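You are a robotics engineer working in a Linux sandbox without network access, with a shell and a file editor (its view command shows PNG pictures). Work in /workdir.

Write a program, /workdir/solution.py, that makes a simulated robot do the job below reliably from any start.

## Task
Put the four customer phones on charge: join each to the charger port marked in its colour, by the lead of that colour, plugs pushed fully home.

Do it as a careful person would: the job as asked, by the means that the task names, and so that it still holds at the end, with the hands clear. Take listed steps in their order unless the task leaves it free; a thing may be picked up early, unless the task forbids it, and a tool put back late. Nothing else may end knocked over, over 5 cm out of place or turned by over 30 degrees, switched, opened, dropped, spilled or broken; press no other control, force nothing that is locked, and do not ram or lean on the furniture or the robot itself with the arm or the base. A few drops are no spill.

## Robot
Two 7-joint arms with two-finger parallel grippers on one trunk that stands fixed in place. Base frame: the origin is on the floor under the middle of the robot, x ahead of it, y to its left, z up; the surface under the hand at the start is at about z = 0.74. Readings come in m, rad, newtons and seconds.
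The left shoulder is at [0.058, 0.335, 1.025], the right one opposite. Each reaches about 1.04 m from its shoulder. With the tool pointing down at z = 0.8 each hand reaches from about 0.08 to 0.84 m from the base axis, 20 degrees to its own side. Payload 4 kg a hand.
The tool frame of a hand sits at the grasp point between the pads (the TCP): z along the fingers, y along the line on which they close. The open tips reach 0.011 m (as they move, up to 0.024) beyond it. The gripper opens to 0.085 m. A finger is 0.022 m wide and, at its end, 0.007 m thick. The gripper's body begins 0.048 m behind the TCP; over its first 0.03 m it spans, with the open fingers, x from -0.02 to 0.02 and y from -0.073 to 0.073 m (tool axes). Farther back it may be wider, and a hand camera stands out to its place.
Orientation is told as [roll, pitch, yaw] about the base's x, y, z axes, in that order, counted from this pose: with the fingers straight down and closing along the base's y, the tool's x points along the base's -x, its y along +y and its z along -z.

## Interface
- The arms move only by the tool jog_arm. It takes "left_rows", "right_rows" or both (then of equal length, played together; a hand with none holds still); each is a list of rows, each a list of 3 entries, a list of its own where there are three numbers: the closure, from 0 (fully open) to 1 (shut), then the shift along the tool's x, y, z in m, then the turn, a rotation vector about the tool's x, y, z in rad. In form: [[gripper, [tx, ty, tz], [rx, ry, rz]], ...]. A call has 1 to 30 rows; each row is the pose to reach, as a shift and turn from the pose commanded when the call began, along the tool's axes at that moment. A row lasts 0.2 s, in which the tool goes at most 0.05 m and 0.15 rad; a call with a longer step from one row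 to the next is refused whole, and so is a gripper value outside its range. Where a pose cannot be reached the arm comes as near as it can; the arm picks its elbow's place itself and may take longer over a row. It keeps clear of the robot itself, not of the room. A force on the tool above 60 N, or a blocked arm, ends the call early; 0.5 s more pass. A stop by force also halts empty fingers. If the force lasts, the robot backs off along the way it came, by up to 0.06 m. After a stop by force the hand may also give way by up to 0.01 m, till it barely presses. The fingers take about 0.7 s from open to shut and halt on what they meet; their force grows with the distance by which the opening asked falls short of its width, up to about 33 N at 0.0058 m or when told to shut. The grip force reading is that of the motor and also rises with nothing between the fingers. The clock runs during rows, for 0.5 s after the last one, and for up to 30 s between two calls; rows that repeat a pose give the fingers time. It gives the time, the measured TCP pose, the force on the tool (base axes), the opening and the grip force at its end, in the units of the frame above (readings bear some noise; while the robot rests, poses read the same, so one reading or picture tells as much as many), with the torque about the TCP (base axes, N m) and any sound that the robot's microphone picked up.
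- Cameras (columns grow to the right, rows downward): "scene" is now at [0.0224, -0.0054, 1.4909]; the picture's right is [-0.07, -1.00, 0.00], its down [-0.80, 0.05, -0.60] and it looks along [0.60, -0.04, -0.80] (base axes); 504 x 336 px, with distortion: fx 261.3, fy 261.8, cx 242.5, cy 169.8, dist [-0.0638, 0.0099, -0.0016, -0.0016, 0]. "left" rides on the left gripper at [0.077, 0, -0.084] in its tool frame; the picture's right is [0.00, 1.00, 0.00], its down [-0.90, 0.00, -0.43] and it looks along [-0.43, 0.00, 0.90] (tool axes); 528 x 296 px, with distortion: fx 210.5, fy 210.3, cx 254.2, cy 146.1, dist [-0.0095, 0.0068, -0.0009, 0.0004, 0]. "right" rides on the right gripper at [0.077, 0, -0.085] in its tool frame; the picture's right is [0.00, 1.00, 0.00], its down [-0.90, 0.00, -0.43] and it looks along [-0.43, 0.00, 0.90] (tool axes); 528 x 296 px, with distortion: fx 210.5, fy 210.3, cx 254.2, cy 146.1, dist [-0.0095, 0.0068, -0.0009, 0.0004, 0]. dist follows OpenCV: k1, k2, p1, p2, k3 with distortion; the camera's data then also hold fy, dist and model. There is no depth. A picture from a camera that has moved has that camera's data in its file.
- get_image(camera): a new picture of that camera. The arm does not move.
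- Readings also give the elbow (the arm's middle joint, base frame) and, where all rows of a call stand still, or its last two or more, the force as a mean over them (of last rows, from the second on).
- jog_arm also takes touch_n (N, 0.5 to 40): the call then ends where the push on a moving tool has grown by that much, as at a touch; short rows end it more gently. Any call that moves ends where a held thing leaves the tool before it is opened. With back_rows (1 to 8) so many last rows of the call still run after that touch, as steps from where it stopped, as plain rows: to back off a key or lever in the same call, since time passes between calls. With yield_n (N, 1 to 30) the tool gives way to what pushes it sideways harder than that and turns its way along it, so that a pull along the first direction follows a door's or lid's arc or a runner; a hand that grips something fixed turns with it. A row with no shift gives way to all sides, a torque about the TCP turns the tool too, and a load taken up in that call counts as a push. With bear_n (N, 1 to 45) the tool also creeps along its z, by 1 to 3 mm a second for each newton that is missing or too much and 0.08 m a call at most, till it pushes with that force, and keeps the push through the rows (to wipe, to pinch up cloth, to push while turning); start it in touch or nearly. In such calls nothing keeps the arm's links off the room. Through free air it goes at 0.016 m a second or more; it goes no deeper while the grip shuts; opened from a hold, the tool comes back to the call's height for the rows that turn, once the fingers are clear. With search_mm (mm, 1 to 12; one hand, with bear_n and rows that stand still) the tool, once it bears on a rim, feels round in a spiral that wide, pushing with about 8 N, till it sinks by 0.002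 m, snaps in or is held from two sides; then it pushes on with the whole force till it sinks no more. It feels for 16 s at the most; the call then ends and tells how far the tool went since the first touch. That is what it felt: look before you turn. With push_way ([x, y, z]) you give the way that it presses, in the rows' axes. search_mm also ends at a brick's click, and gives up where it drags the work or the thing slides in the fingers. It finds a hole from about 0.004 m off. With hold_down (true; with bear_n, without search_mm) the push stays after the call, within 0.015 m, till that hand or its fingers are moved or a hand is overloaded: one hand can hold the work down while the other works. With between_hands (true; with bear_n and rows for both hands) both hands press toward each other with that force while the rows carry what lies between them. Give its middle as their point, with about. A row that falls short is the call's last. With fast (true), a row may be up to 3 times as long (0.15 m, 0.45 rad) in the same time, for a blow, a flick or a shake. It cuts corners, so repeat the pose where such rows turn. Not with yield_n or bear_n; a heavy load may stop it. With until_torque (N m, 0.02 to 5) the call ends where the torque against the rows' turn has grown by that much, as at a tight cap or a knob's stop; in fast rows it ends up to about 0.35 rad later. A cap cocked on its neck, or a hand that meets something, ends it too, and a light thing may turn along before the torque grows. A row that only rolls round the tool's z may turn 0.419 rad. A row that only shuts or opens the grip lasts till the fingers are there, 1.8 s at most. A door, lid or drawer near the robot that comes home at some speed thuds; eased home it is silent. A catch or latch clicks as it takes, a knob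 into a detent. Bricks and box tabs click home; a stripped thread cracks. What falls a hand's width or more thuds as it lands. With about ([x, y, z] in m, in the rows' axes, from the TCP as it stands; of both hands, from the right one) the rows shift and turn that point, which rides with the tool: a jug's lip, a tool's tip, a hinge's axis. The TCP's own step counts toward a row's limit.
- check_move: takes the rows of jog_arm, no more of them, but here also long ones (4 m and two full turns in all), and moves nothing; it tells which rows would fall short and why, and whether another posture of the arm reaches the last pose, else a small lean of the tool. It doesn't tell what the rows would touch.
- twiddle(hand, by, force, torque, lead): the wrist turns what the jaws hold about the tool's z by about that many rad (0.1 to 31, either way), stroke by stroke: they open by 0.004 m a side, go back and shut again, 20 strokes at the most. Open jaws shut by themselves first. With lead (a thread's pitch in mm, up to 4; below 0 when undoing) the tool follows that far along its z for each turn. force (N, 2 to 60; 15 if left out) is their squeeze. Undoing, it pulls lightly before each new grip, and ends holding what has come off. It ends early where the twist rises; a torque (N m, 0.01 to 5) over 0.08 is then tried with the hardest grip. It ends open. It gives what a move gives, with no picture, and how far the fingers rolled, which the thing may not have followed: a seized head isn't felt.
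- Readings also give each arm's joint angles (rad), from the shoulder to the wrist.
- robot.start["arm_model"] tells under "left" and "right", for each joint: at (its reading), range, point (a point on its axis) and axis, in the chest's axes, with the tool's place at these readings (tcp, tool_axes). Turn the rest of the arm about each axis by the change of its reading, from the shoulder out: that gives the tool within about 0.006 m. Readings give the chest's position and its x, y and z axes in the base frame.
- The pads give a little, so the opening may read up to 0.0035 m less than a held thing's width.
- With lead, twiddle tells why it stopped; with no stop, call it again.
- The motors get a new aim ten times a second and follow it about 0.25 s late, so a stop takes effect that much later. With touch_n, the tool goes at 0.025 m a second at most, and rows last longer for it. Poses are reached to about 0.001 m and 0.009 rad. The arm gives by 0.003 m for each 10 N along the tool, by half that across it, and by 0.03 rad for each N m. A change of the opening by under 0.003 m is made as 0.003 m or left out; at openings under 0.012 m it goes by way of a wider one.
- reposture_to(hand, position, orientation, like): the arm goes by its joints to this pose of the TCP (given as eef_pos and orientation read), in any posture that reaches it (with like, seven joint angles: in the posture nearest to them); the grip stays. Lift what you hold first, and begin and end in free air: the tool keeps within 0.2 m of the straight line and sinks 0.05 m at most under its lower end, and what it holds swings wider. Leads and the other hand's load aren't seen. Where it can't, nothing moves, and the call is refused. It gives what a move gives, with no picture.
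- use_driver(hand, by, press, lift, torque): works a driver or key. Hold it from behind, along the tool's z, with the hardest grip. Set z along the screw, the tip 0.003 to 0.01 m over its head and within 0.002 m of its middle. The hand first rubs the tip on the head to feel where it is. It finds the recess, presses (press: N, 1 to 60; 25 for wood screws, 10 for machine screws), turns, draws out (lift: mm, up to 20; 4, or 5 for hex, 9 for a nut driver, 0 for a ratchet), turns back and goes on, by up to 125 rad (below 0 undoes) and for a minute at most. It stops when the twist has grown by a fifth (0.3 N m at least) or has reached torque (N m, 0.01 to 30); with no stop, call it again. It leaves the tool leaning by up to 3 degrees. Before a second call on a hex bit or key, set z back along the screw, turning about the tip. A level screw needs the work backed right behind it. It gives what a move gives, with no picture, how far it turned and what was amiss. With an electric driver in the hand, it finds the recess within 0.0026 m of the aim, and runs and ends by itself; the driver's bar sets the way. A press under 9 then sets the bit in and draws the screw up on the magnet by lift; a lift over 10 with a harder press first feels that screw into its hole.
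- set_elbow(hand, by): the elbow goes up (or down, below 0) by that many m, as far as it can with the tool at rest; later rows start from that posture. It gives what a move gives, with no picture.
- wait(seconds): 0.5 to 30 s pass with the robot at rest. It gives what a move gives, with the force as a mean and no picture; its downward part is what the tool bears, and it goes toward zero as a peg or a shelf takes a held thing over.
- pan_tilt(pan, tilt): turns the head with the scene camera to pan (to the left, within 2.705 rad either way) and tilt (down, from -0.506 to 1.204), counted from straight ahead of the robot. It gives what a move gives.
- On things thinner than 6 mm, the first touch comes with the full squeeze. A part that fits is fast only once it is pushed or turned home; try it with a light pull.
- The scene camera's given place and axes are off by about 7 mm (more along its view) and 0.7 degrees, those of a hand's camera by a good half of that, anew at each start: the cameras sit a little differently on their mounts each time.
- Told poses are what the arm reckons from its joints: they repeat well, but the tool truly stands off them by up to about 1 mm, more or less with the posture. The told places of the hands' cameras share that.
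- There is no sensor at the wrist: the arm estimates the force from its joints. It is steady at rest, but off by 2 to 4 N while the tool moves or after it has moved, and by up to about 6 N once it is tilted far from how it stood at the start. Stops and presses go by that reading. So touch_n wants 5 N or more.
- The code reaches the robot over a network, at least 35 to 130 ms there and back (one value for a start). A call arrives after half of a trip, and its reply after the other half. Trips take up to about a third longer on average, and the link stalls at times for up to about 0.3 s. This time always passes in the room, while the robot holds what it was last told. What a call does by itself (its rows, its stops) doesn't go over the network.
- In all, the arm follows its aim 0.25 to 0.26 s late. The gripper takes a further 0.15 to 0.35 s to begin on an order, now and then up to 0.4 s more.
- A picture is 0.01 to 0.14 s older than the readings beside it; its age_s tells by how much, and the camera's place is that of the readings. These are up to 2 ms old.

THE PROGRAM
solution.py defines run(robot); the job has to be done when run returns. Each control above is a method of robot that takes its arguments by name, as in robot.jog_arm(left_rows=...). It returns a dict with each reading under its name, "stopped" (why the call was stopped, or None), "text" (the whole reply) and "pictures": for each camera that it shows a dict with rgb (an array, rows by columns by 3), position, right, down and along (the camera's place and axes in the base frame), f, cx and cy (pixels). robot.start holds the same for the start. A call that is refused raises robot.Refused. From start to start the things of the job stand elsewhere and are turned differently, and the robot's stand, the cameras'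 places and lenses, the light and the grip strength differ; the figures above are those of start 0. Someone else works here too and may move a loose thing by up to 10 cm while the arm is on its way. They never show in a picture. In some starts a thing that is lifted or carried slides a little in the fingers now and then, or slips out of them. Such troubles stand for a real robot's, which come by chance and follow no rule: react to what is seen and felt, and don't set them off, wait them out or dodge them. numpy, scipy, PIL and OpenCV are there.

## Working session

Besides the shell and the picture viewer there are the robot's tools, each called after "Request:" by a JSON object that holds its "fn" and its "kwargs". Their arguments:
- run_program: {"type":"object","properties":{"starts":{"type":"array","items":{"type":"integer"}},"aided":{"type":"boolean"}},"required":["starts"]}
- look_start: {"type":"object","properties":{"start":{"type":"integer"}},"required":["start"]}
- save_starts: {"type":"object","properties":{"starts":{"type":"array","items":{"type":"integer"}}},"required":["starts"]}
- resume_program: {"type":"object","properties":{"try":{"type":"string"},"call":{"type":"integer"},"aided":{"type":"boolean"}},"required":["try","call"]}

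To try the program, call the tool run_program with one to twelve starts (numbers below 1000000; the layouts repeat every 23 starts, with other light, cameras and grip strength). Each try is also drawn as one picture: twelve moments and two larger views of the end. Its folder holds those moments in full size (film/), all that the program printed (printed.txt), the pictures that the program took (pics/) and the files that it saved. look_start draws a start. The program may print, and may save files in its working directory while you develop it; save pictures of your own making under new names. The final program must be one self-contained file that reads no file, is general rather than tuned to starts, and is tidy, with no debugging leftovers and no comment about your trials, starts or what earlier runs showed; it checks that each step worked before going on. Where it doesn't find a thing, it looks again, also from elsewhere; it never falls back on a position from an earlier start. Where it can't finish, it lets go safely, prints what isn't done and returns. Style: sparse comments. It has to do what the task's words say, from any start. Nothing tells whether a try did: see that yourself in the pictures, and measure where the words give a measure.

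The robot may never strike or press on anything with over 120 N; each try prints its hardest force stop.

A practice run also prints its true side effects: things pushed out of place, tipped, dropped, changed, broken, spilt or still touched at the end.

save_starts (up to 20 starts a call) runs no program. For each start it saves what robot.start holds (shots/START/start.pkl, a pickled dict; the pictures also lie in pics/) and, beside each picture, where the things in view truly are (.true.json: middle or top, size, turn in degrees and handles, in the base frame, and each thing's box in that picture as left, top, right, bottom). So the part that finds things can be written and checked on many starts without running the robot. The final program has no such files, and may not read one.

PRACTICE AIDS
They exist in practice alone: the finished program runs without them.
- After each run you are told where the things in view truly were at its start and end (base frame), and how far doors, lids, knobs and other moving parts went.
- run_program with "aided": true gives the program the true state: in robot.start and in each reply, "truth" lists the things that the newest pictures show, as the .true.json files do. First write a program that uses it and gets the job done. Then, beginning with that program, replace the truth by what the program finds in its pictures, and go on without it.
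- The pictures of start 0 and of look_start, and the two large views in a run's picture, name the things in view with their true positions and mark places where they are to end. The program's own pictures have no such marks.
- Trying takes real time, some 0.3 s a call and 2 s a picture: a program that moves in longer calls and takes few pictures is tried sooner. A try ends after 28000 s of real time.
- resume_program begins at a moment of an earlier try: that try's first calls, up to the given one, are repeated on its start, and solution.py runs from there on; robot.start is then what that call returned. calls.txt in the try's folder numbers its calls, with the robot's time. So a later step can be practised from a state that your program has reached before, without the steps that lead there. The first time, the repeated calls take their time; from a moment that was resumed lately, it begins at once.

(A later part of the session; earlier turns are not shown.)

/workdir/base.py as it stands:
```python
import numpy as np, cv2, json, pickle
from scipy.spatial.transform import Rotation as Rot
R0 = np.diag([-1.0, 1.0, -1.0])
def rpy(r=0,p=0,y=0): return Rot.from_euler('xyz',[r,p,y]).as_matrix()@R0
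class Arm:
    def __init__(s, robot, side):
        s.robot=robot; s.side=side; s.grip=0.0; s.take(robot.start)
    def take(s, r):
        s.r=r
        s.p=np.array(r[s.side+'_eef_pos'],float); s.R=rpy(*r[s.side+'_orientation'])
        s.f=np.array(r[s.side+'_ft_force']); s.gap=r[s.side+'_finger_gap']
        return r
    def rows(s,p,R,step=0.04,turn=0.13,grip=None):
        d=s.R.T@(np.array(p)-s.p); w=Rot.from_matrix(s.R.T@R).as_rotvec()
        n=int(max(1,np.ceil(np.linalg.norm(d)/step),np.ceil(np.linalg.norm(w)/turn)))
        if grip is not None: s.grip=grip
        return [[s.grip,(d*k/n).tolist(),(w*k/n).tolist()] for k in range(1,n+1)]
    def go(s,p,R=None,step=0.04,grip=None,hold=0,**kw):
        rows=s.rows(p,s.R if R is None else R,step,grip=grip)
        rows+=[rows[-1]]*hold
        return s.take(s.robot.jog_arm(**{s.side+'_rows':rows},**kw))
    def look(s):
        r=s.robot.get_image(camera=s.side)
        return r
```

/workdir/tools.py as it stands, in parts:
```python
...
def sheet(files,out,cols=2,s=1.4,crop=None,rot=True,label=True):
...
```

View /workdir/v/a.png

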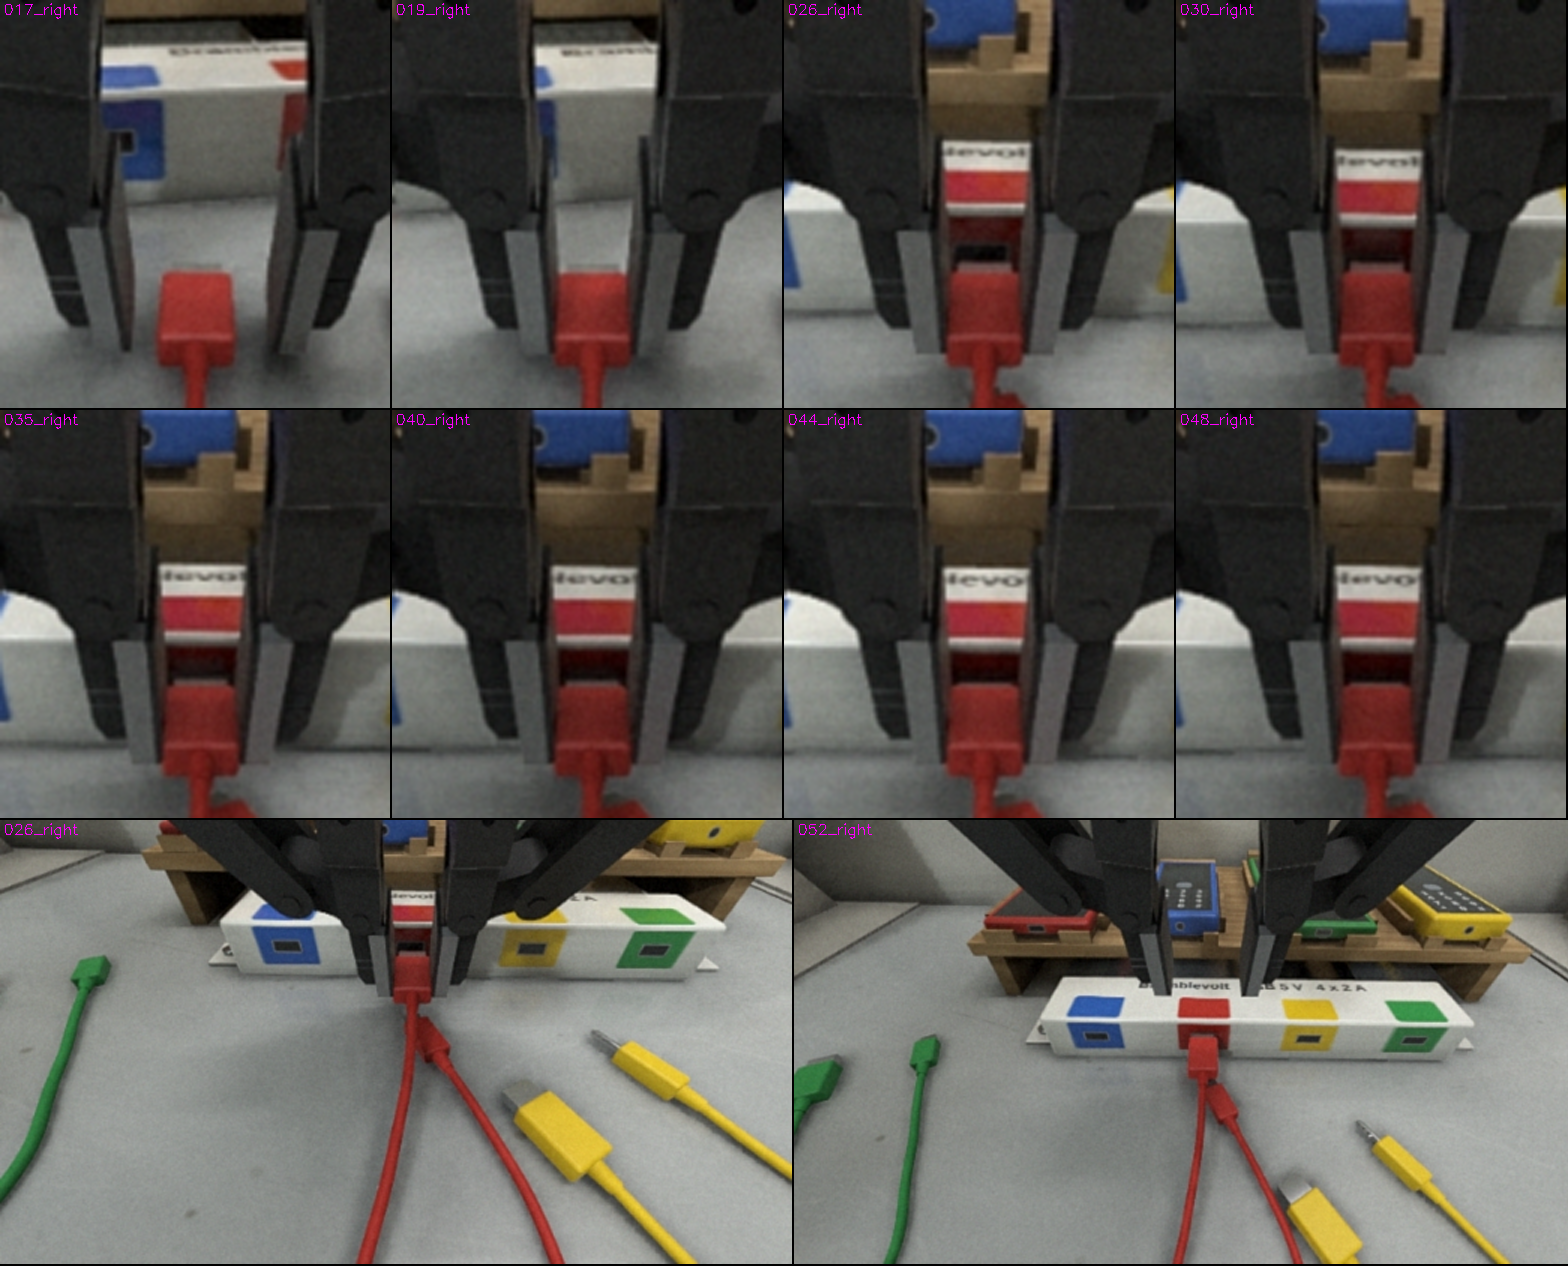

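```bash
cd /workdir; grep -n jog runs/005_start0/calls.txt | tail -22 | tr '\n' ';'; cat > e3.py <<'E'
np.set_printoptions(precision=4,suppress=True)
def run(robot):
    a=Arm(robot,'right'); b=Arm(robot,'left'); a.grip=1.0
    def rep(tag,r):
        extra=[l for l in r['text'].split('\n') if not l.startswith(('left_','right_','right j','left j','chest','head p','time'))]
        print(tag,a.p,np.array(r['right_orientation']),'F',a.f,r['right_ft_torque'],extra)
    def tr(names):
        r=a.look()
        for t in r['truth']:
            if any(n in t['name'] for n in names): print('   ',t['name'],t['centre'],t.get('yaw'),t.get('tilt'),t.get('foot_top_z'))
    def step(d): return a.take(robot.jog_arm(right_rows=[[1.0,(a.R.T@np.array(d)).tolist(),[0,0,0]]]*3))
    for k in range(16):
        rep('in%d'%k,step([0.003,0,0]))
        if k%3==2: tr(['red wide'])
        if abs(a.f[0])>48: break
    tr(['red wide'])
    for k in range(30):
        rep('out%d'%k,step([-0.003 if a.f[0]>-8 else -0.008,0,0]))
        if a.f[0]>-3 and k%2: tr(['red wide'])
        if a.p[0]<0.622: break
E
cat base.py e3.py > solution.py
```

```text
17:17 20.1 s jog_arm;19:19 21.5 s jog_arm;20:20 22.6 s jog_arm;21:21 23.8 s jog_arm;23:23 25.0 s jog_arm;24:24 26.1 s jog_arm;25:25 27.3 s jog_arm;27:27 28.5 s jog_arm;28:28 29.6 s jog_arm;29:29 30.8 s jog_arm;31:31 32.0 s jog_arm;32:32 33.1 s jog_arm;33:33 34.3 s jog_arm;35:35 35.5 s jog_arm;36:36 36.7 s jog_arm;37:37 37.8 s jog_arm;39:39 39.0 s jog_arm;40:40 40.2 s jog_arm;42:42 41.4 s jog_arm;43:43 43.2 s jog_arm;44:44 44.2 s jog_arm;46:46 46.4 s jog_arm;
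```

Request:
{"fn": "resume_program", "kwargs": {"try": "runs/005_start0", "call": 28, "aided": true}}

```text
start 0: the program ran to its end; ended at 62 s after 38 calls; force stops 0; side effects: ch red lead a is still touched; picture: runs/006_start0/film.png
truly, at the start (base frame, m): green charging lead middle [0.564, 0.187, 0.742]; green wide plug middle [0.633, 0.25, 0.744], turned -64.0 degrees; green small plug middle [0.657, 0.203, 0.743], turned -64.0 degrees; red charging lead middle [0.502, 0.071, 0.742]; red wide plug middle [0.594, 0.081, 0.744], turned -100.0 degrees; red small plug middle [0.586, 0.03, 0.743], turned -100.0 degrees; yellow charging lead middle [0.5, -0.087, 0.742]; yellow wide plug middle [0.563, -0.018, 0.744], turned -59.0 degrees; yellow pin plug middle [0.593, -0.061, 0.744], turned -59.0 degrees; blue charging lead middle [0.494, -0.177, 0.742]; blue wide plug middle [0.588, -0.177, 0.744], turned -106.0 degrees; blue pin plug middle [0.577, -0.228, 0.744], turned -106.0 degrees; inner frame middle [0.485, 0.392, 0.759], turned -90.0 degrees; teal battery middle [0.569, 0.392, 0.758], turned -90.0 degrees; frame rest middle [0.569, 0.392, 0.75], turned -90.0 degrees; rose gold cover middle [0.651, 0.392, 0.759], turned -90.0 degrees
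truly, at the end (base frame, m): green charging lead middle [0.564, 0.187, 0.742]; green wide plug middle [0.633, 0.25, 0.744], turned -64.0 degrees; green small plug middle [0.657, 0.203, 0.743], turned -64.0 degrees; red charging lead middle [0.539, 0.013, 0.746]; red wide plug middle [0.626, 0.03, 0.762], turned -90.0 degrees; red small plug middle [0.627, 0.021, 0.743], turned -67.0 degrees; yellow charging lead middle [0.5, -0.087, 0.742]; yellow wide plug middle [0.563, -0.018, 0.744], turned -59.0 degrees; yellow pin plug middle [0.593, -0.061, 0.744], turned -59.0 degrees; blue charging lead middle [0.494, -0.177, 0.742]; blue wide plug middle [0.588, -0.177, 0.744], turned -106.0 degrees; blue pin plug middle [0.577, -0.228, 0.744], turned -106.0 degrees; blue customer phone middle [0.781, 0.047, 0.797], turned -90.0 degrees; green customer phone middle [0.799, -0.047, 0.795], turned -90.0 degrees; red customer phone middle [0.796, 0.141, 0.795], turned -90.0 degrees; yellow customer phone middle [0.783, -0.141, 0.798], turned -90.0 degrees
388 0.0315 0.7839] [-0.009 -0.325  0.005] F [-24.1  -6.1   4.8] [-0.16, 0.35, -0.12] []
in8 [0.6393 0.0317 0.7829] [-0.011 -0.318  0.005] F [-28.5  -7.2   5.9] [-0.16, 0.45, -0.13] []
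    red wide plug [0.646, 0.031, 0.759] -90.0 88 [0.754, 0.764]
in9 [0.6403 0.0316 0.7821] [-0.013 -0.314  0.005] F [-31.2  -7.8   6.6] [-0.22, 0.55, -0.13] []
in10 [0.6421 0.0315 0.782 ] [-0.012 -0.307  0.005] F [-32.5  -8.5   6.7] [-0.19, 0.73, -0.17] []
in11 [0.6422 0.0315 0.7821] [-0.014 -0.305  0.005] F [-37.6  -9.9   8.1] [-0.2, 0.68, -0.23] []
    red wide plug [0.646, 0.031, 0.759] -90.0 90 [0.755, 0.763]
in12 [0.6423 0.0317 0.7821] [-0.017 -0.302  0.005] F [-43.  -12.2  10.1] [-0.27, 0.7, -0.28] []
in13 [0.6425 0.0317 0.7822] [-0.019 -0.295  0.004] F [-44.2 -11.7  10.8] [-0.24, 0.67, -0.19] []
in14 [0.6426 0.032  0.7822] [-0.019 -0.286  0.003] F [-44.7 -11.2  11.5] [-0.27, 0.65, -0.09] []
    red wide plug [0.646, 0.031, 0.759] -90.0 89 [0.754, 0.764]
in15 [0.6427 0.032  0.7824] [-0.019 -0.278  0.002] F [-45.  -10.7  12.5] [-0.27, 0.64, 0.01] []
    red wide plug [0.646, 0.031, 0.759] -90.0 89 [0.754, 0.764]
out0 [0.6424 0.0319 0.782 ] [-0.019 -0.295  0.003] F [-43.2 -11.7   9.6] [-0.23, 0.67, -0.33] []
out1 [0.6421 0.0317 0.7818] [-0.014 -0.309  0.002] F [-31.7  -7.8   7.5] [-0.27, 0.63, -0.29] []
out2 [0.6419 0.0314 0.7812] [-0.007 -0.323  0.002] F [-18.8  -4.7   3.1] [-0.07, 0.46, -0.14] []
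out3 [0.6415 0.0312 0.781 ] [ 0.    -0.337  0.   ] F [-6.1 -0.6 -1.2] [0.09, 0.3, 0.05] []
out4 [0.6414 0.0311 0.7809] [ 0.002 -0.34   0.   ] F [-0.9  1.3 -4.7] [0.14, 0.27, 0.09] []
out5 [0.6412 0.0309 0.7811] [ 0.003 -0.347  0.002] F [ 4.5  3.  -6.2] [0.17, 0.18, 0.18] []
    red wide plug [0.646, 0.031, 0.758] -90.0 93 [0.753, 0.764]
out6 [0.6411 0.0308 0.781 ] [ 0.005 -0.353  0.002] F [ 9.6  4.4 -7.9] [0.21, 0.09, 0.26] []
out7 [0.6408 0.0307 0.7809] [ 0.005 -0.358  0.   ] F [13.8  5.2 -9.3] [0.23, 0.05, 0.3] []
    red wide plug [0.646, 0.031, 0.758] -90.0 93 [0.753, 0.764]
out8 [0.6375 0.0306 0.7806] [ 0.005 -0.356  0.002] F [13.3  4.6 -8.8] [0.4, 0.17, 0.32] []
out9 [0.6267 0.0308 0.7848] [ 0.    -0.351  0.   ] F [-0.8 -1.7  1.1] [0.55, -0.01, 0.15] ['heard: pop']
    red wide plug [0.632, 0.031, 0.762] -90.0 93 [0.757, 0.767]
out10 [0.6242 0.0309 0.7848] [ 0.    -0.351  0.001] F [-0.4 -1.3  0.9] [0.44, 0.1, 0.13] []
out11 [0.6214 0.0299 0.7849] [ 0.    -0.351  0.   ] F [-0.2 -1.7  0.9] [0.56, 0.11, 0.11] []
    red wide plug [0.626, 0.03, 0.762] -90.0 93 [0.757, 0.768]
```

```bash
cd /workdir; head -12 runs/006_start0/printed.txt; python3 -c "
from tools import *
f=sorted(glob.glob('runs/006_start0/pics/*right.png'))
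print(f)
sheet([f[i] for i in (1,2,3,4,5,6,8,9)],'v/a.png',4,4,crop=(210,190,305,296))
"
```

```text
in0 [0.6305 0.0312 0.7843] [ 0.    -0.342  0.   ] F [-3.3 -0.6  0.1] [-0.07, 0.13, 0.06] []
in1 [0.6314 0.0313 0.7844] [ 0.    -0.342  0.002] F [-6.7 -0.4  0.5] [-0.1, 0.19, 0.0] []
in2 [0.6318 0.0314 0.7846] [-0.002 -0.338  0.004] F [-10.6  -2.2   1.9] [-0.08, 0.19, 0.01] []
    red wide plug [0.64, 0.031, 0.76] -90.0 86 [0.755, 0.766]
in3 [0.6334 0.0311 0.7846] [-0.005 -0.335  0.003] F [-13.8  -3.5   3.1] [-0.12, 0.14, -0.01] []
in4 [0.6341 0.0314 0.7843] [-0.005 -0.332  0.003] F [-17.7  -4.8   4.2] [-0.1, 0.26, -0.04] []
in5 [0.6343 0.0315 0.7844] [-0.007 -0.326  0.003] F [-23.1  -6.5   5.9] [-0.14, 0.34, -0.06] []
    red wide plug [0.642, 0.031, 0.76] -90.0 86 [0.755, 0.766]
in6 [0.6386 0.0314 0.784 ] [-0.006 -0.33   0.003] F [-19.2  -4.6   4. ] [-0.17, 0.3, -0.06] ['heard: snap']
in7 [0.6388 0.0315 0.7839] [-0.009 -0.325  0.005] F [-24.1  -6.1   4.8] [-0.16, 0.35, -0.12] []
in8 [0.6393 0.0317 0.7829] [-0.011 -0.318  0.005] F [-28.5  -7.2   5.9] [-0.16, 0.45, -0.13] []
    red wide plug [0.646, 0.031, 0.759] -90.0 88 [0.754, 0.764]
['runs/006_start0/pics/038_right.png', 'runs/006_start0/pics/043_right.png', 'runs/006_start0/pics/048_right.png', 'runs/006_start0/pics/052_right.png', 'runs/006_start0/pics/057_right.png', 'runs/006_start0/pics/059_right.png', 'runs/006_start0/pics/067_right.png', 'runs/006_start0/pics/071_right.png', 'runs/006_start0/pics/074_right.png', 'runs/006_start0/pics/077_right.png']
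```

View /workdir/v/a.png

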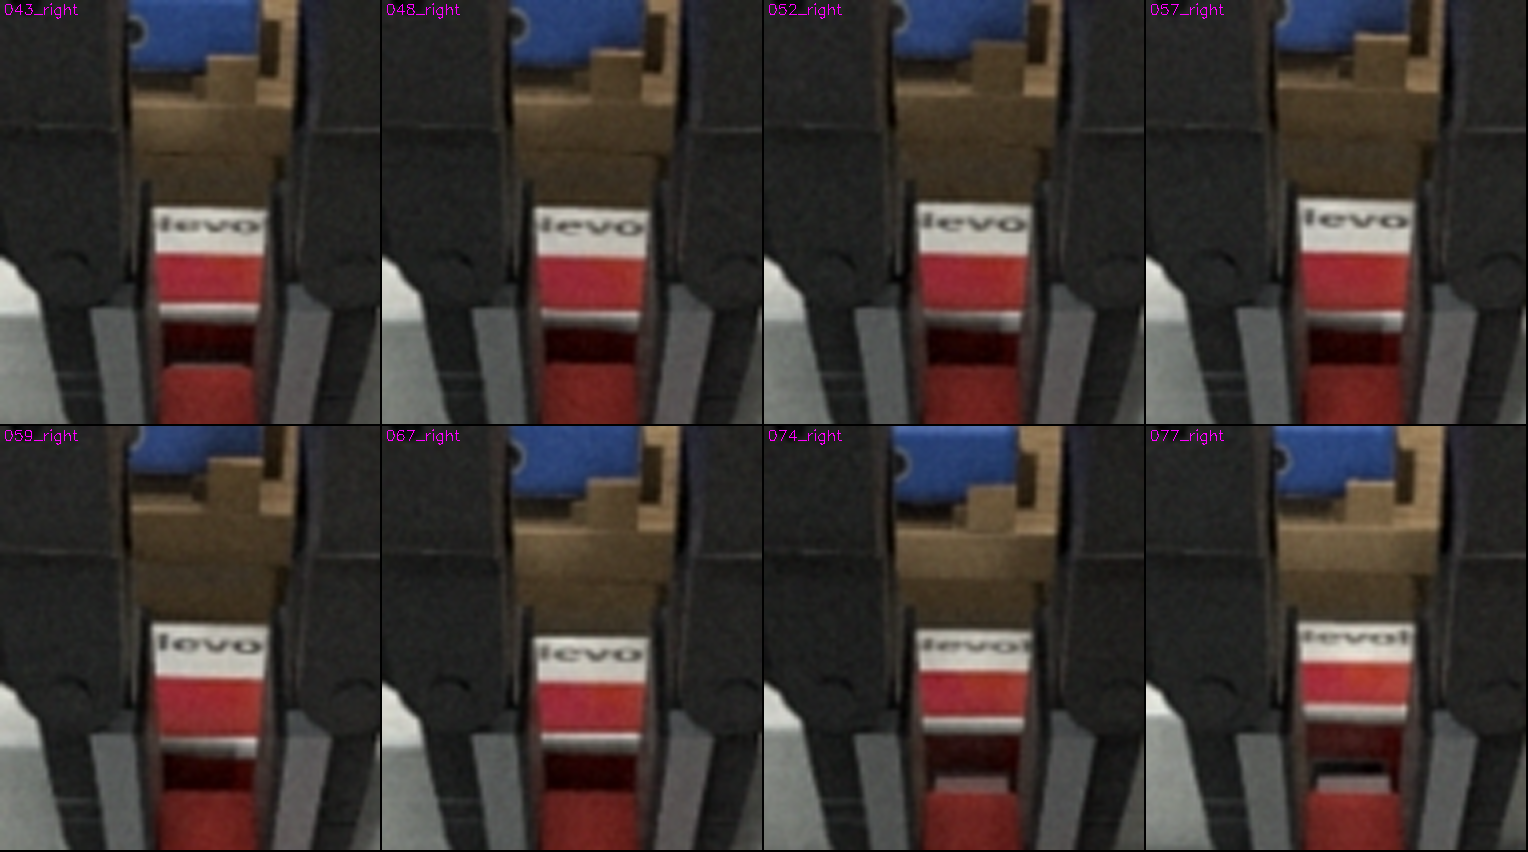

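```bash
cd /workdir; cat > e4.py <<'E'
np.set_printoptions(precision=4,suppress=True)
T=-0.35
def run(robot):
    A={s:Arm(robot,s) for s in ('left','right')}
    seen={}
    def note(r):
        for t in r['truth']: seen[t['name']]=t
    def show(c):
        for n,t in seen.items():
            if n.startswith(c) and 'plug' in n: print('   ',n,t['centre'],t['yaw']+90,t['tilt'],t['foot_top_z'])
    def heard(r): return ' '.join(l for l in r['text'].split('\n') if l.startswith('heard'))
    def park(a):
        a.go([a.p[0]-0.03,a.p[1],max(a.p[2]+0.05,0.9)]); a.go([0.45,0.36 if a.side=='left' else -0.36,0.97],rpy(0,T,0))
    for a in A.values(): park(a)
    robot.pan_tilt(pan=0,tilt=0.92)
    note(robot.get_image(camera='scene'))
    sh=0.0
    PORT=dict(blue=.094,red=.0313,yellow=-.0313,green=-.094)
    PH=dict(red=(.141,.795),blue=(.047,.7975),green=(-.047,.795),yellow=(-.141,.798))
    def do(c,kind,port,lift):
        t=seen[f'{c} {kind} plug']
        a=A['left' if t['centre'][1]+port[1]>0 else 'right']
        yaw=np.radians(t['yaw']+90); ex=np.array([np.cos(yaw),np.sin(yaw),0]); R=rpy(0,T,yaw)
        cen=np.array(t['centre'])
        p=cen-ex*(0.024*np.sin(-T))+ex*dict(wide=0,small=-.001,pin=-.002)[kind]; p[2]=0.7668+0.001
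        a.go(p+[0,0,0.08],R,grip=1-(t['size'][0]+.013)/.085); note(a.look())
        a.go(p+[0,0,0.01],R); a.go(p,R,hold=1)
        a.take(robot.jog_arm(**{a.side+'_rows':[[1.0,[0,0,0],[0,0,0]]]})); a.grip=1.0
        print(c,kind,a.side,'gap',a.gap,'err',a.p-p)
        note(a.look()); show(c)
        off=a.R.T@(cen-a.p); off[1]=0
        a.go(a.p+[-0.02,0,lift],step=0.02); note(robot.get_image(camera='scene')); note(a.look()); show(c)
        R=rpy(0,T,0); q=np.array(port)-R@off
        a.go([q[0]-0.07,q[1],a.p[2]],R,step=0.02); note(robot.get_image(camera='scene')); note(a.look()); show(c)
        a.go(q+[-0.06,0,0.01],R,step=0.02)
        a.go(q+[-0.03,0,0],R,step=0.02,hold=1);a.go(q+[-0.03,0,0],R,step=0.02,hold=1); note(a.look()); show(c)
        def step(d): return a.take(robot.jog_arm(**{a.side+'_rows':[[1.0,(a.R.T@np.array(d)).tolist(),[0,0,0]]]*2}))
        for k in range(30):
            r=step([0.003,0,0]); print('  in',(a.p-q)*1000,a.f,heard(r))
            if 'snap' in heard(r) or a.f[0]<-40: break
        step([a.f[0]*0.0002,0,0])
        a.grip=1-(t['size'][0]+.013)/.085
        a.take(robot.jog_arm(**{a.side+'_rows':[[a.grip,[0,0,0],[0,0,0]]]}))
        a.go(a.p+[-0.01,0,0.05]); note(a.look()); park(a)
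        note(robot.get_image(camera='scene')); show(c)
    for c,k,lift in (('red','small',0.05),('yellow','pin',0.05),('green','small',0.15),('blue','pin',0.25)):
        do(c,'wide',[0.658,PORT[c]+sh,0.759],lift)
        do(c,k,[0.723,PH[c][0]+sh,PH[c][1]],0.07)
E
cat base.py e4.py > solution.py
```

```text
(no output)
```

Request:
{"fn": "run_program", "kwargs": {"starts": [0], "aided": true}}

```text
start 0: the program ran to its end; ended at 299 s after 312 calls; force stops 0; side effects: none; picture: runs/007_start0/film.png
truly, at the start (base frame, m): green charging lead middle [0.564, 0.187, 0.742]; green wide plug middle [0.633, 0.25, 0.744], turned -64.0 degrees; green small plug middle [0.657, 0.203, 0.743], turned -64.0 degrees; red charging lead middle [0.502, 0.071, 0.742]; red wide plug middle [0.594, 0.081, 0.744], turned -100.0 degrees; red small plug middle [0.586, 0.03, 0.743], turned -100.0 degrees; yellow charging lead middle [0.5, -0.087, 0.742]; yellow wide plug middle [0.563, -0.018, 0.744], turned -59.0 degrees; yellow pin plug middle [0.593, -0.061, 0.744], turned -59.0 degrees; blue charging lead middle [0.494, -0.177, 0.742]; blue wide plug middle [0.588, -0.177, 0.744], turned -106.0 degrees; blue pin plug middle [0.577, -0.228, 0.744], turned -106.0 degrees; inner frame middle [0.485, 0.392, 0.759], turned -90.0 degrees; teal battery middle [0.569, 0.392, 0.758], turned -90.0 degrees; frame rest middle [0.569, 0.392, 0.75], turned -90.0 degrees; rose gold cover middle [0.651, 0.392, 0.759], turned -90.0 degrees
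truly, at the end (base frame, m): green charging lead middle [0.661, 0.007, 0.772]; green wide plug middle [0.646, -0.093, 0.76], turned -94.0 degrees; green small plug middle [0.591, 0.072, 0.749], turned 162.0 degrees; red charging lead middle [0.551, 0.014, 0.745]; red wide plug middle [0.645, 0.03, 0.759], turned -86.0 degrees; red small plug middle [0.63, 0.021, 0.743], turned -66.0 degrees; yellow charging lead middle [0.599, -0.105, 0.765]; yellow wide plug middle [0.646, -0.031, 0.759], turned -90.0 degrees; yellow pin plug middle [0.713, -0.14, 0.798], turned -90.0 degrees; blue charging lead middle [0.599, 0.022, 0.759]; blue wide plug middle [0.646, 0.094, 0.76], turned -90.0 degrees; blue pin plug middle [0.703, 0.036, 0.785], turned -62.0 degrees; inner frame middle [0.485, 0.392, 0.759], turned -90.0 degrees; teal battery middle [0.569, 0.392, 0.758], turned -90.0 degrees; frame rest middle [0.569, 0.392, 0.75], turned -90.0 degrees; shield can middle [0.467, 0.546, 0.757], turned -90.0 degrees
  blue wide plug [0.59, 0.094, 0.993] 0.0 90 [0.988, 0.997]
    blue pin plug [0.507, -0.057, 0.76] 216.0 29 [0.737, 0.783]
    blue wide plug [0.628, 0.094, 0.759] 0.0 90 [0.755, 0.763]
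    blue pin plug [0.503, -0.054, 0.744] -69.0 90 [0.74, 0.749]
  in [-27.1361   0.4     -0.5476] [-2.3 -1.7  2.7] 
  in [-24.4361   0.5     -0.5476] [-2.1 -1.6  2.8] 
  in [-21.0361   0.1     -0.0476] [-2.5 -1.4  2.7] 
  in [-19.4361   0.7     -0.2476] [-5.2 -2.1  3.3] 
  in [-18.9361   0.8     -0.1476] [-8.3 -4.   4.4] 
  in [-17.8361   0.8      0.1524] [-12.4  -5.6   6.4] 
  in [-16.3361   0.8      0.1524] [-14.8  -6.4   6.7] 
  in [-15.4361   0.9      0.2524] [-17.7  -7.6   7.8] 
  in [-11.3361   0.7      0.1524] [-15.3  -6.9   6.2] heard: snap
    blue wide plug [0.646, 0.094, 0.759] 0.0 89 [0.755, 0.764]
    blue pin plug [0.503, -0.054, 0.744] -74.0 90 [0.74, 0.749]
blue pin right gap 0.0088 err [ 0.0012 -0.0004  0.    ]
    blue wide plug [0.646, 0.094, 0.759] 0.0 89 [0.755, 0.764]
    blue pin plug [0.502, -0.054, 0.745] -74.0 90 [0.74, 0.749]
    blue wide plug [0.646, 0.094, 0.759] 0.0 89 [0.755, 0.764]
    blue pin plug [0.485, -0.056, 0.809] -76.0 85 [0.802, 0.815]
    blue wide plug [0.646, 0.094, 0.759] 0.0 89 [0.755, 0.764]
    blue pin plug [0.649, 0.048, 0.807] -2.0 83 [0.799, 0.814]
    blue wide plug [0.646, 0.094, 0.759] 0.0 89 [0.755, 0.764]
    blue pin plug [0.692, 0.047, 0.791] -2.0 84 [0.785, 0.798]
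  in [-27.1029   0.1     -1.0405] [-1.8 -1.7  0.3] 
  in [-24.3029   0.      -0.0405] [-1.8 -1.8 -0.3] 
  in [-21.2029   0.4     -0.5405] [-3.  -2.6 -1.1] 
  in [-19.3029   0.5     -1.0405] [-2.7 -2.2 -1.2] 
  in [-16.4029   0.1     -1.3405] [-3.7 -2.7 -1. ] 
  in [-14.7029   0.3     -1.6405] [-5.2 -3.6 -0.2] 
  in [-13.5029   0.3     -1.4405] [-9.5 -4.5  1.4] 
  in [-12.7029   0.9     -0.2405] [-13.2  -5.9   3.8] 
  in [-11.6029   1.5      1.0595] [-16.4  -6.2   5.4] 
  in [-9.4029  2.3     3.1595] [-17.7  -5.8   8.7] 
  in [-7.2029  2.9     3.3595] [-19.5  -5.9   8.7] 
  in [-7.0029  3.1     3.4595] [-26.4  -8.5  10.4] 
  in [-6.8029  3.2     3.5595] [-31.   -9.   11.4] 
  in [-6.7029  3.3     3.5595] [-35.6  -9.6  12.4] 
  in [-6.9029  3.3     3.3595] [-36.8  -8.6  13. ] 
  in [-6.7029  3.5     3.4595] [-38.3  -7.3  13.6] 
  in [-6.5029  3.6     3.5595] [-40.   -6.2  14.8] 
  in [-6.4029  3.7     3.5595] [-41.8  -4.8  14.9] 
    blue wide plug [0.646, 0.094, 0.76] 0.0 87 [0.755, 0.765]
    blue pin plug [0.703, 0.036, 0.785] 28.0 100 [0.776, 0.794]
```

```bash
cd /workdir; grep -v '^  in' runs/007_start0/printed.txt | awk '{if($0!=p2)print; p2=p1; p1=$0}' | head -90; grep -B2 snap runs/007_start0/printed.txt | grep -v '^--'; python3 -c "
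from tools import *
f=sorted(glob.glob('runs/007_start0/pics/*scene.png'))[2:]
print(len(f))
sheet([f[i] for i in (2,5,8,11,12,13,14,17,18,19,20,23)],'v/a.png',4,2,crop=(150,60,345,230))
"
```

```text
red wide left gap 0.016 err [ 0.0005  0.0002 -0.0007]
    red wide plug [0.594, 0.082, 0.744] -10.0 90 [0.74, 0.749]
    red small plug [0.586, 0.03, 0.743] -10.0 90 [0.74, 0.747]
    red wide plug [0.574, 0.083, 0.795] -10.0 90 [0.791, 0.799]
    red wide plug [0.589, 0.031, 0.795] 0.0 91 [0.79, 0.799]
    red small plug [0.586, 0.027, 0.743] 20.0 90 [0.74, 0.747]
    red wide plug [0.629, 0.032, 0.759] 0.0 90 [0.754, 0.763]
    red small plug [0.59, 0.026, 0.743] 31.0 90 [0.74, 0.747]
    red wide plug [0.646, 0.031, 0.759] 0.0 90 [0.755, 0.763]
    red small plug [0.625, 0.019, 0.743] 21.0 90 [0.74, 0.747]
red small left gap 0.0124 err [-0.0014  0.0033  0.0054]
    red wide plug [0.646, 0.03, 0.757] 5.0 96 [0.751, 0.764]
    red small plug [0.626, 0.02, 0.743] 21.0 90 [0.74, 0.747]
    red wide plug [0.645, 0.03, 0.759] 5.0 89 [0.755, 0.764]
    red small plug [0.626, 0.02, 0.743] 22.0 90 [0.74, 0.747]
yellow wide right gap 0.016 err [-0.0008  0.0017  0.0018]
    yellow wide plug [0.563, -0.015, 0.744] 31.0 90 [0.74, 0.749]
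    yellow pin plug [0.593, -0.061, 0.744] 31.0 90 [0.74, 0.749]
    yellow wide plug [0.543, -0.017, 0.792] 31.0 90 [0.788, 0.797]
    yellow wide plug [0.589, -0.03, 0.792] 0.0 90 [0.788, 0.797]
    yellow pin plug [0.594, -0.059, 0.744] 17.0 90 [0.74, 0.749]
    yellow wide plug [0.629, -0.031, 0.759] 0.0 90 [0.755, 0.764]
    yellow wide plug [0.646, -0.031, 0.759] 0.0 91 [0.754, 0.764]
    yellow pin plug [0.618, -0.071, 0.744] 0.0 90 [0.74, 0.749]
yellow pin right gap 0.0088 err [-0.0001 -0.0002 -0.0005]
    yellow wide plug [0.646, -0.031, 0.759] 0.0 91 [0.754, 0.764]
    yellow pin plug [0.618, -0.071, 0.745] 0.0 90 [0.74, 0.749]
    yellow pin plug [0.598, -0.071, 0.814] 0.0 90 [0.81, 0.819]
    yellow pin plug [0.654, -0.14, 0.815] 0.0 90 [0.811, 0.82]
    yellow pin plug [0.693, -0.14, 0.8] 0.0 90 [0.795, 0.804]
    yellow pin plug [0.713, -0.14, 0.798] 0.0 90 [0.793, 0.803]
green wide left gap 0.016 err [-0.0002  0.0002  0.0001]
    green wide plug [0.633, 0.251, 0.744] 26.0 90 [0.74, 0.749]
    green small plug [0.657, 0.203, 0.743] 26.0 90 [0.74, 0.747]
    green wide plug [0.613, 0.251, 0.894] 26.0 90 [0.89, 0.899]
    green small plug [0.659, 0.202, 0.75] -4.0 75 [0.738, 0.761]
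    green wide plug [0.588, -0.092, 0.896] 0.0 90 [0.891, 0.9]
    green small plug [0.6, 0.074, 0.744] 233.0 86 [0.74, 0.749]
    green wide plug [0.628, -0.093, 0.759] 0.0 90 [0.755, 0.764]
    green small plug [0.597, 0.068, 0.747] 235.0 89 [0.74, 0.754]
    green wide plug [0.647, -0.094, 0.759] 0.0 90 [0.755, 0.764]
    green small plug [0.599, 0.066, 0.746] 231.0 88 [0.74, 0.751]
green small left gap 0.0 err [-0.074   0.1322  0.1385]
    green wide plug [0.647, -0.094, 0.759] 0.0 90 [0.755, 0.764]
    green small plug [0.599, 0.066, 0.746] 231.0 88 [0.74, 0.751]
blue wide right gap 0.016 err [ 0.0002 -0.0001  0.0002]
    blue wide plug [0.588, -0.176, 0.744] -16.0 90 [0.74, 0.749]
    blue pin plug [0.577, -0.228, 0.744] -16.0 90 [0.74, 0.749]
    blue wide plug [0.569, -0.178, 0.994] -16.0 90 [0.99, 0.999]
    blue pin plug [0.571, -0.229, 0.756] 212.0 47 [0.737, 0.776]
    blue wide plug [0.59, 0.094, 0.993] 0.0 90 [0.988, 0.997]
    blue pin plug [0.507, -0.057, 0.76] 216.0 29 [0.737, 0.783]
    blue wide plug [0.628, 0.094, 0.759] 0.0 90 [0.755, 0.763]
    blue pin plug [0.503, -0.054, 0.744] -69.0 90 [0.74, 0.749]
    blue wide plug [0.646, 0.094, 0.759] 0.0 89 [0.755, 0.764]
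    blue pin plug [0.503, -0.054, 0.744] -74.0 90 [0.74, 0.749]
blue pin right gap 0.0088 err [ 0.0012 -0.0004  0.    ]
    blue wide plug [0.646, 0.094, 0.759] 0.0 89 [0.755, 0.764]
    blue pin plug [0.502, -0.054, 0.745] -74.0 90 [0.74, 0.749]
    blue pin plug [0.485, -0.056, 0.809] -76.0 85 [0.802, 0.815]
    blue pin plug [0.649, 0.048, 0.807] -2.0 83 [0.799, 0.814]
    blue pin plug [0.692, 0.047, 0.791] -2.0 84 [0.785, 0.798]
    blue wide plug [0.646, 0.094, 0.76] 0.0 87 [0.755, 0.765]
    blue pin plug [0.703, 0.036, 0.785] 28.0 100 [0.776, 0.794]
  in [-16.3543  -1.1     -0.0379] [-15.2   1.4   5. ] 
  in [-14.5543  -1.1     -0.1379] [-17.1   2.2   5.7] 
  in [-11.4543  -1.2     -0.0379] [-17.    2.    5.9] heard: snap
  in [-17.7282   0.7      0.4894] [-10.2  -0.4   3.9] 
  in [-16.3282   0.5      0.0894] [-13.6  -1.4   5. ] 
  in [-12.6282   0.9     -0.4106] [-13.   -2.1   4. ] heard: snap
  in [-14.1243   0.5     -0.3107] [-11.   -2.4   2.1] 
  in [-13.2243   0.4     -0.2107] [-16.5  -3.6   4.3] 
  in [-10.0243   0.4     -0.4107] [-16.   -3.2   3.8] heard: snap
  in [-16.3503  -1.2     -0.0227] [-13.3   1.2   3.3] 
  in [-14.6503  -1.3     -0.0227] [-14.9   1.8   3.6] 
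  in [-11.7503  -1.1     -0.1227] [-15.7   1.9   4.6] heard: snap
  in [-16.3361   0.8      0.1524] [-14.8  -6.4   6.7] 
  in [-15.4361   0.9      0.2524] [-17.7  -7.6   7.8] 
  in [-11.3361   0.7      0.1524] [-15.3  -6.9   6.2] heard: snap
24
```

View /workdir/v/a.png

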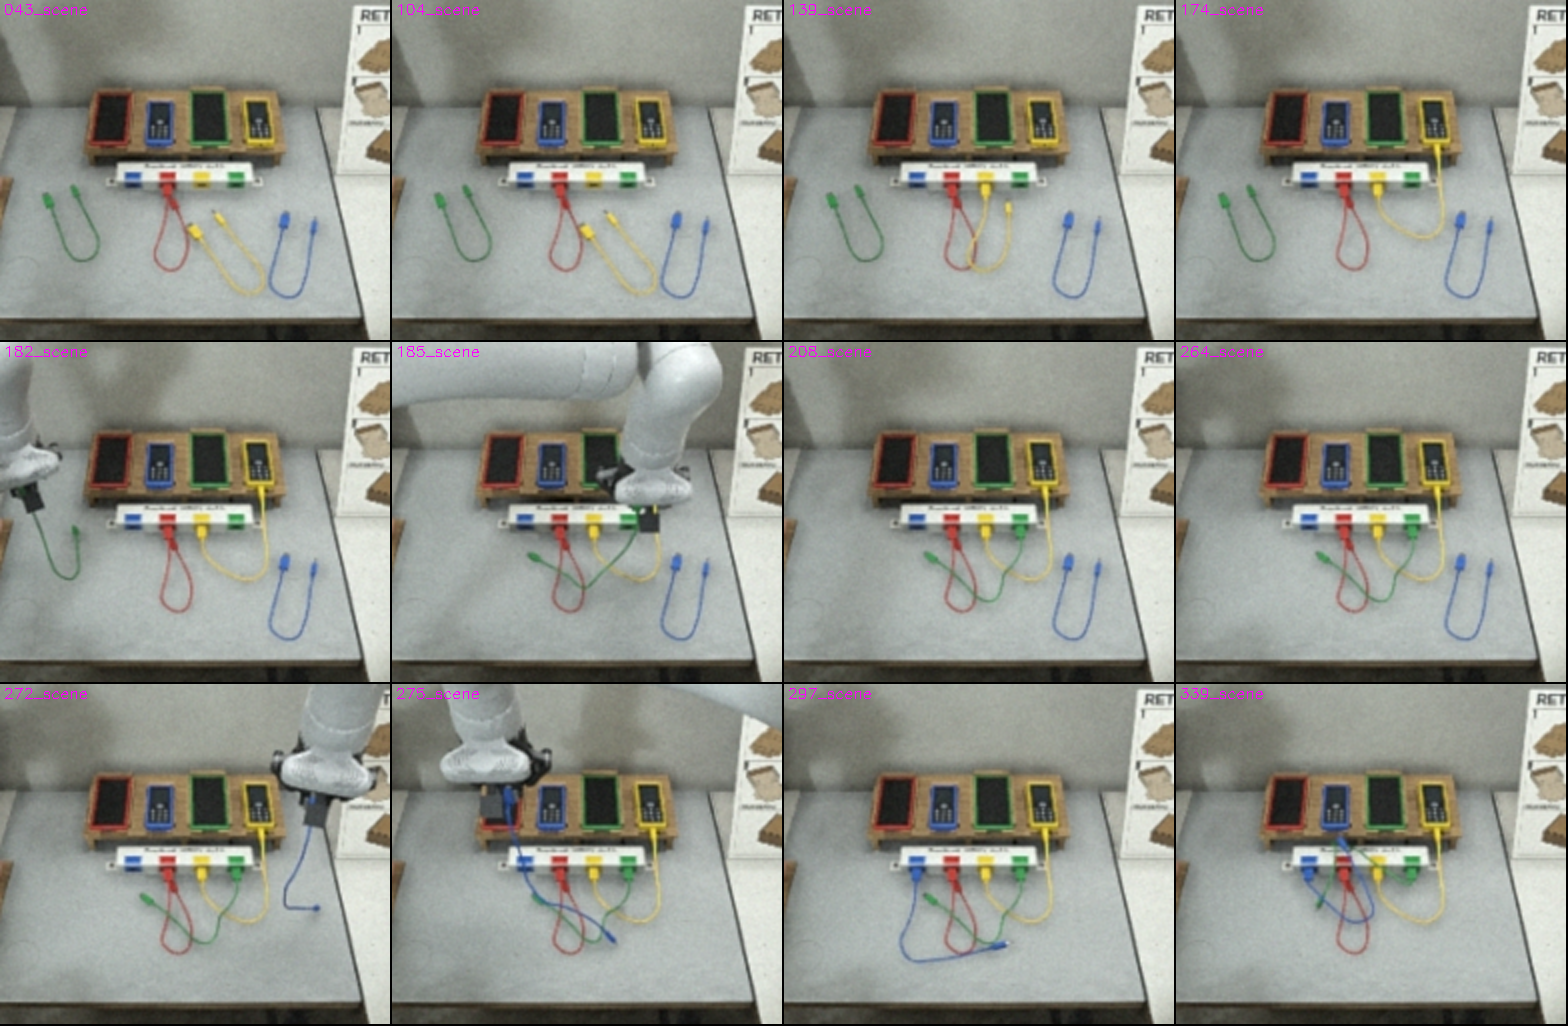

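```bash
cd /workdir; python3 -c "
from tools import *
f=sorted(glob.glob('runs/007_start0/pics/*t.png'))[2:]
print([x[-13:-4] for x in f])
sheet(f[-7:-1],'v/a.png',3,1.6,crop=(100,0,420,296))
"; grep -n scene runs/007_start0/calls.txt | head -3; awk '/get_image/{printf "%s ",$1}' runs/007_start0/calls.txt
```

```text
['/009_left', '/014_left', '/017_left', '/020_left', '/024_left', '/039_left', '/045_left', '/050_left', '/053_left', '/056_left', '/060_left', '/100_left', '106_right', '111_right', '114_right', '117_right', '121_right', '135_right', '141_right', '146_right', '149_right', '152_right', '156_right', '171_right', '/176_left', '/180_left', '/183_left', '/186_left', '/190_left', '/204_left', '/210_left', '/214_left', '/217_left', '/220_left', '/224_left', '/261_left', '266_right', '270_right', '273_right', '276_right', '280_right', '294_right', '299_right', '303_right', '306_right', '309_right', '313_right', '336_right']
6 8 12 14 15 17 18 22 35 38 40 44 46 47 49 50 54 88 91 93 97 99 100 102 103 107 119 122 124 128 130 131 133 134 138 151 154 156 160 162 163 165 166 170 183 186 188 192 194 195 197 198 202 236 239 241 245 247 248 250 251 255 268 271 273 277 279 280 282 283 287 309 312 
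```

View /workdir/v/a.png

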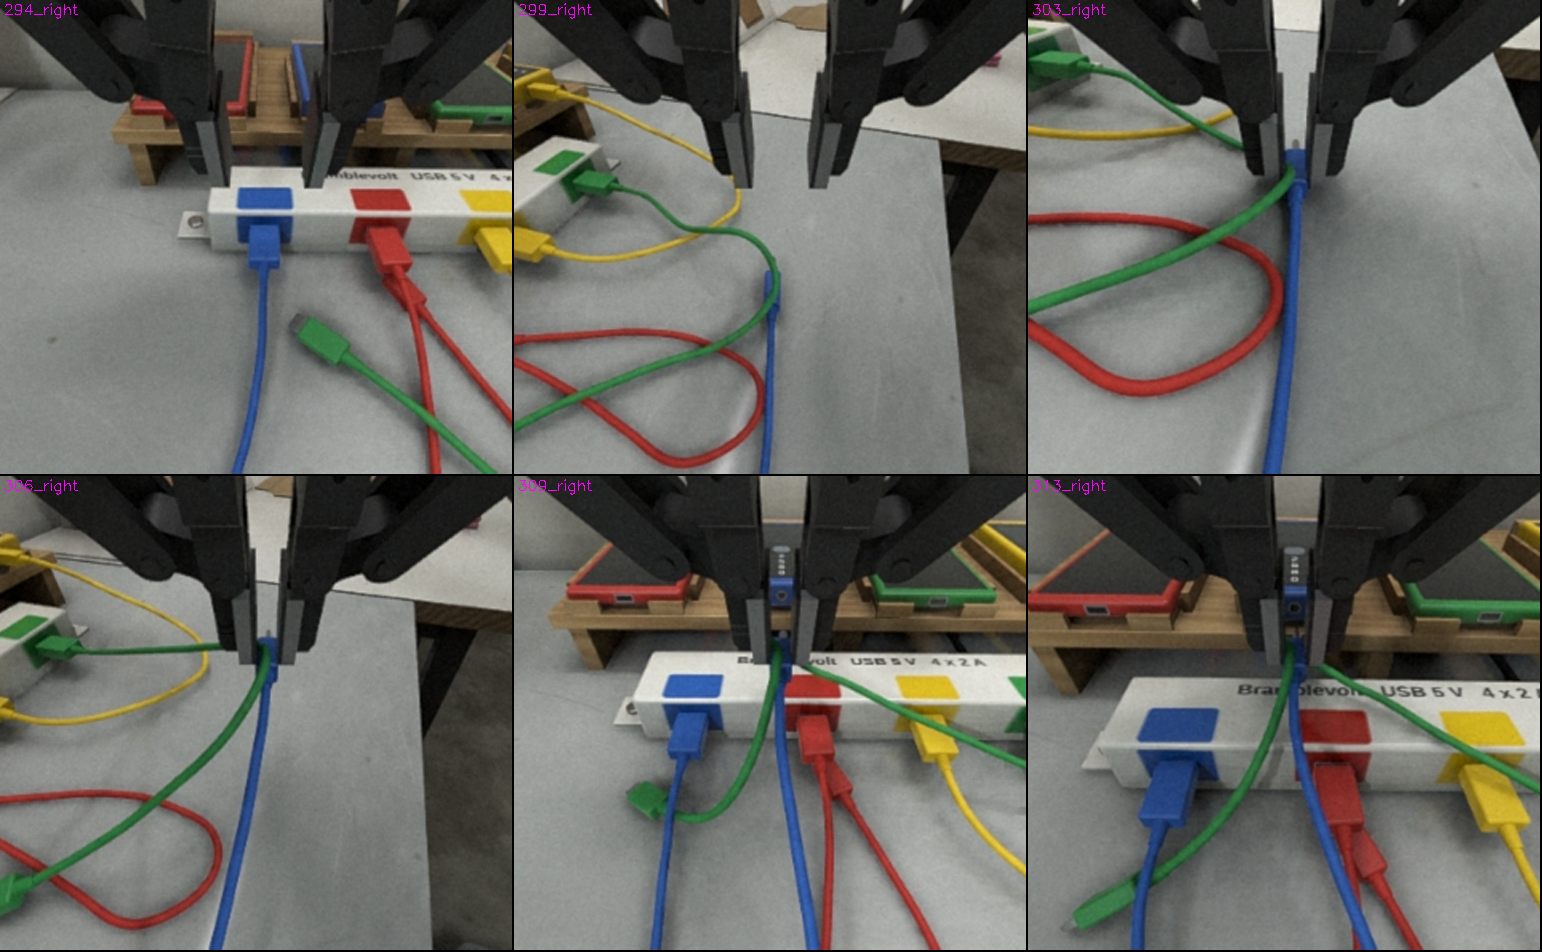

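```bash
cd /workdir; cat > e5.py <<'E'
np.set_printoptions(precision=1,suppress=True)
T=-0.35
def run(robot):
    A={s:Arm(robot,s) for s in ('left','right')}
    seen={}
    def note(r):
        for t in r['truth']: seen[t['name']]=t
    def show(n):
        t=seen[n]; print('   ',n,t['centre'],t['yaw']+90,t['tilt'],t['foot_top_z'])
    def heard(r): return ' '.join(l for l in r['text'].split('\n') if l.startswith('heard'))
    a=A['left']; N='green small plug'
    cen=np.array([0.599, 0.066, 0.745]); yaw=np.radians(51); ex=np.array([np.cos(yaw),np.sin(yaw),0]); R=rpy(0,T,yaw)
    p=cen-ex*(0.024*np.sin(-T)+.001); p[2]=0.7668+0.001
    a.go(p+[0,0,0.08],R,grip=1-(0.012+.013)/.085); note(a.look()); show(N)
    a.go(p+[0,0,0.01],R); a.go(p,R,hold=1)
    a.take(robot.jog_arm(**{a.side+'_rows':[[1.0,[0,0,0],[0,0,0]]]})); a.grip=1.0
    note(a.look()); show(N); print(a.gap)
    off=a.R.T@(np.array(seen[N]['centre'])-a.p); off[1]=0
    a.go(a.p+[0,0,0.07],step=0.02)
    R=rpy(0,T,0); q=np.array([.723,-.047,.795])-R@off
    a.go(q+[-.06,0,.01],R,step=0.02); a.go(q+[-.03,0,0],R,hold=1); note(a.look()); show(N)
    def step(d): return a.take(robot.jog_arm(**{a.side+'_rows':[[1.0,(a.R.T@np.array(d)).tolist(),[0,0,0]]]*2}))
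    for dy,dz in [(0,0),(1,0),(2,0),(3,0),(-2,0),(-3,0),(0,1),(0,-1),(0,2),(0,-2),(0,3),(0,-3),(0,0)]:
        o=np.array([-.024,dy*.001,dz*.001])
        a.go(q+o,R,hold=1);a.go(q+o,R,hold=1); f0=a.f.copy()
        print('off',dy,dz,(a.p-q)*1000,f0)
        for k in range(30):
            r=step([0.003,0,0])
            if 'snap' in heard(r) or a.f[0]-f0[0]<-6: break
        print('  in',(a.p-q)*1000,a.f-f0,heard(r)); note(a.look()); show(N)
        for k in range(30):
            r=step([-0.004,0,0])
            if heard(r): print(heard(r),a.f)
            if (a.p-q)[0]<-.022: break
    for k in range(30):
        r=step([0.003,0,0]); print('  in',(a.p-q)*1000,a.f-f0,heard(r))
        if 'snap' in heard(r) or a.f[0]-f0[0]<-35: break
    note(a.look()); show(N); show('green customer phone')
E
cat base.py e5.py > solution.py
```

```text
(no output)
```

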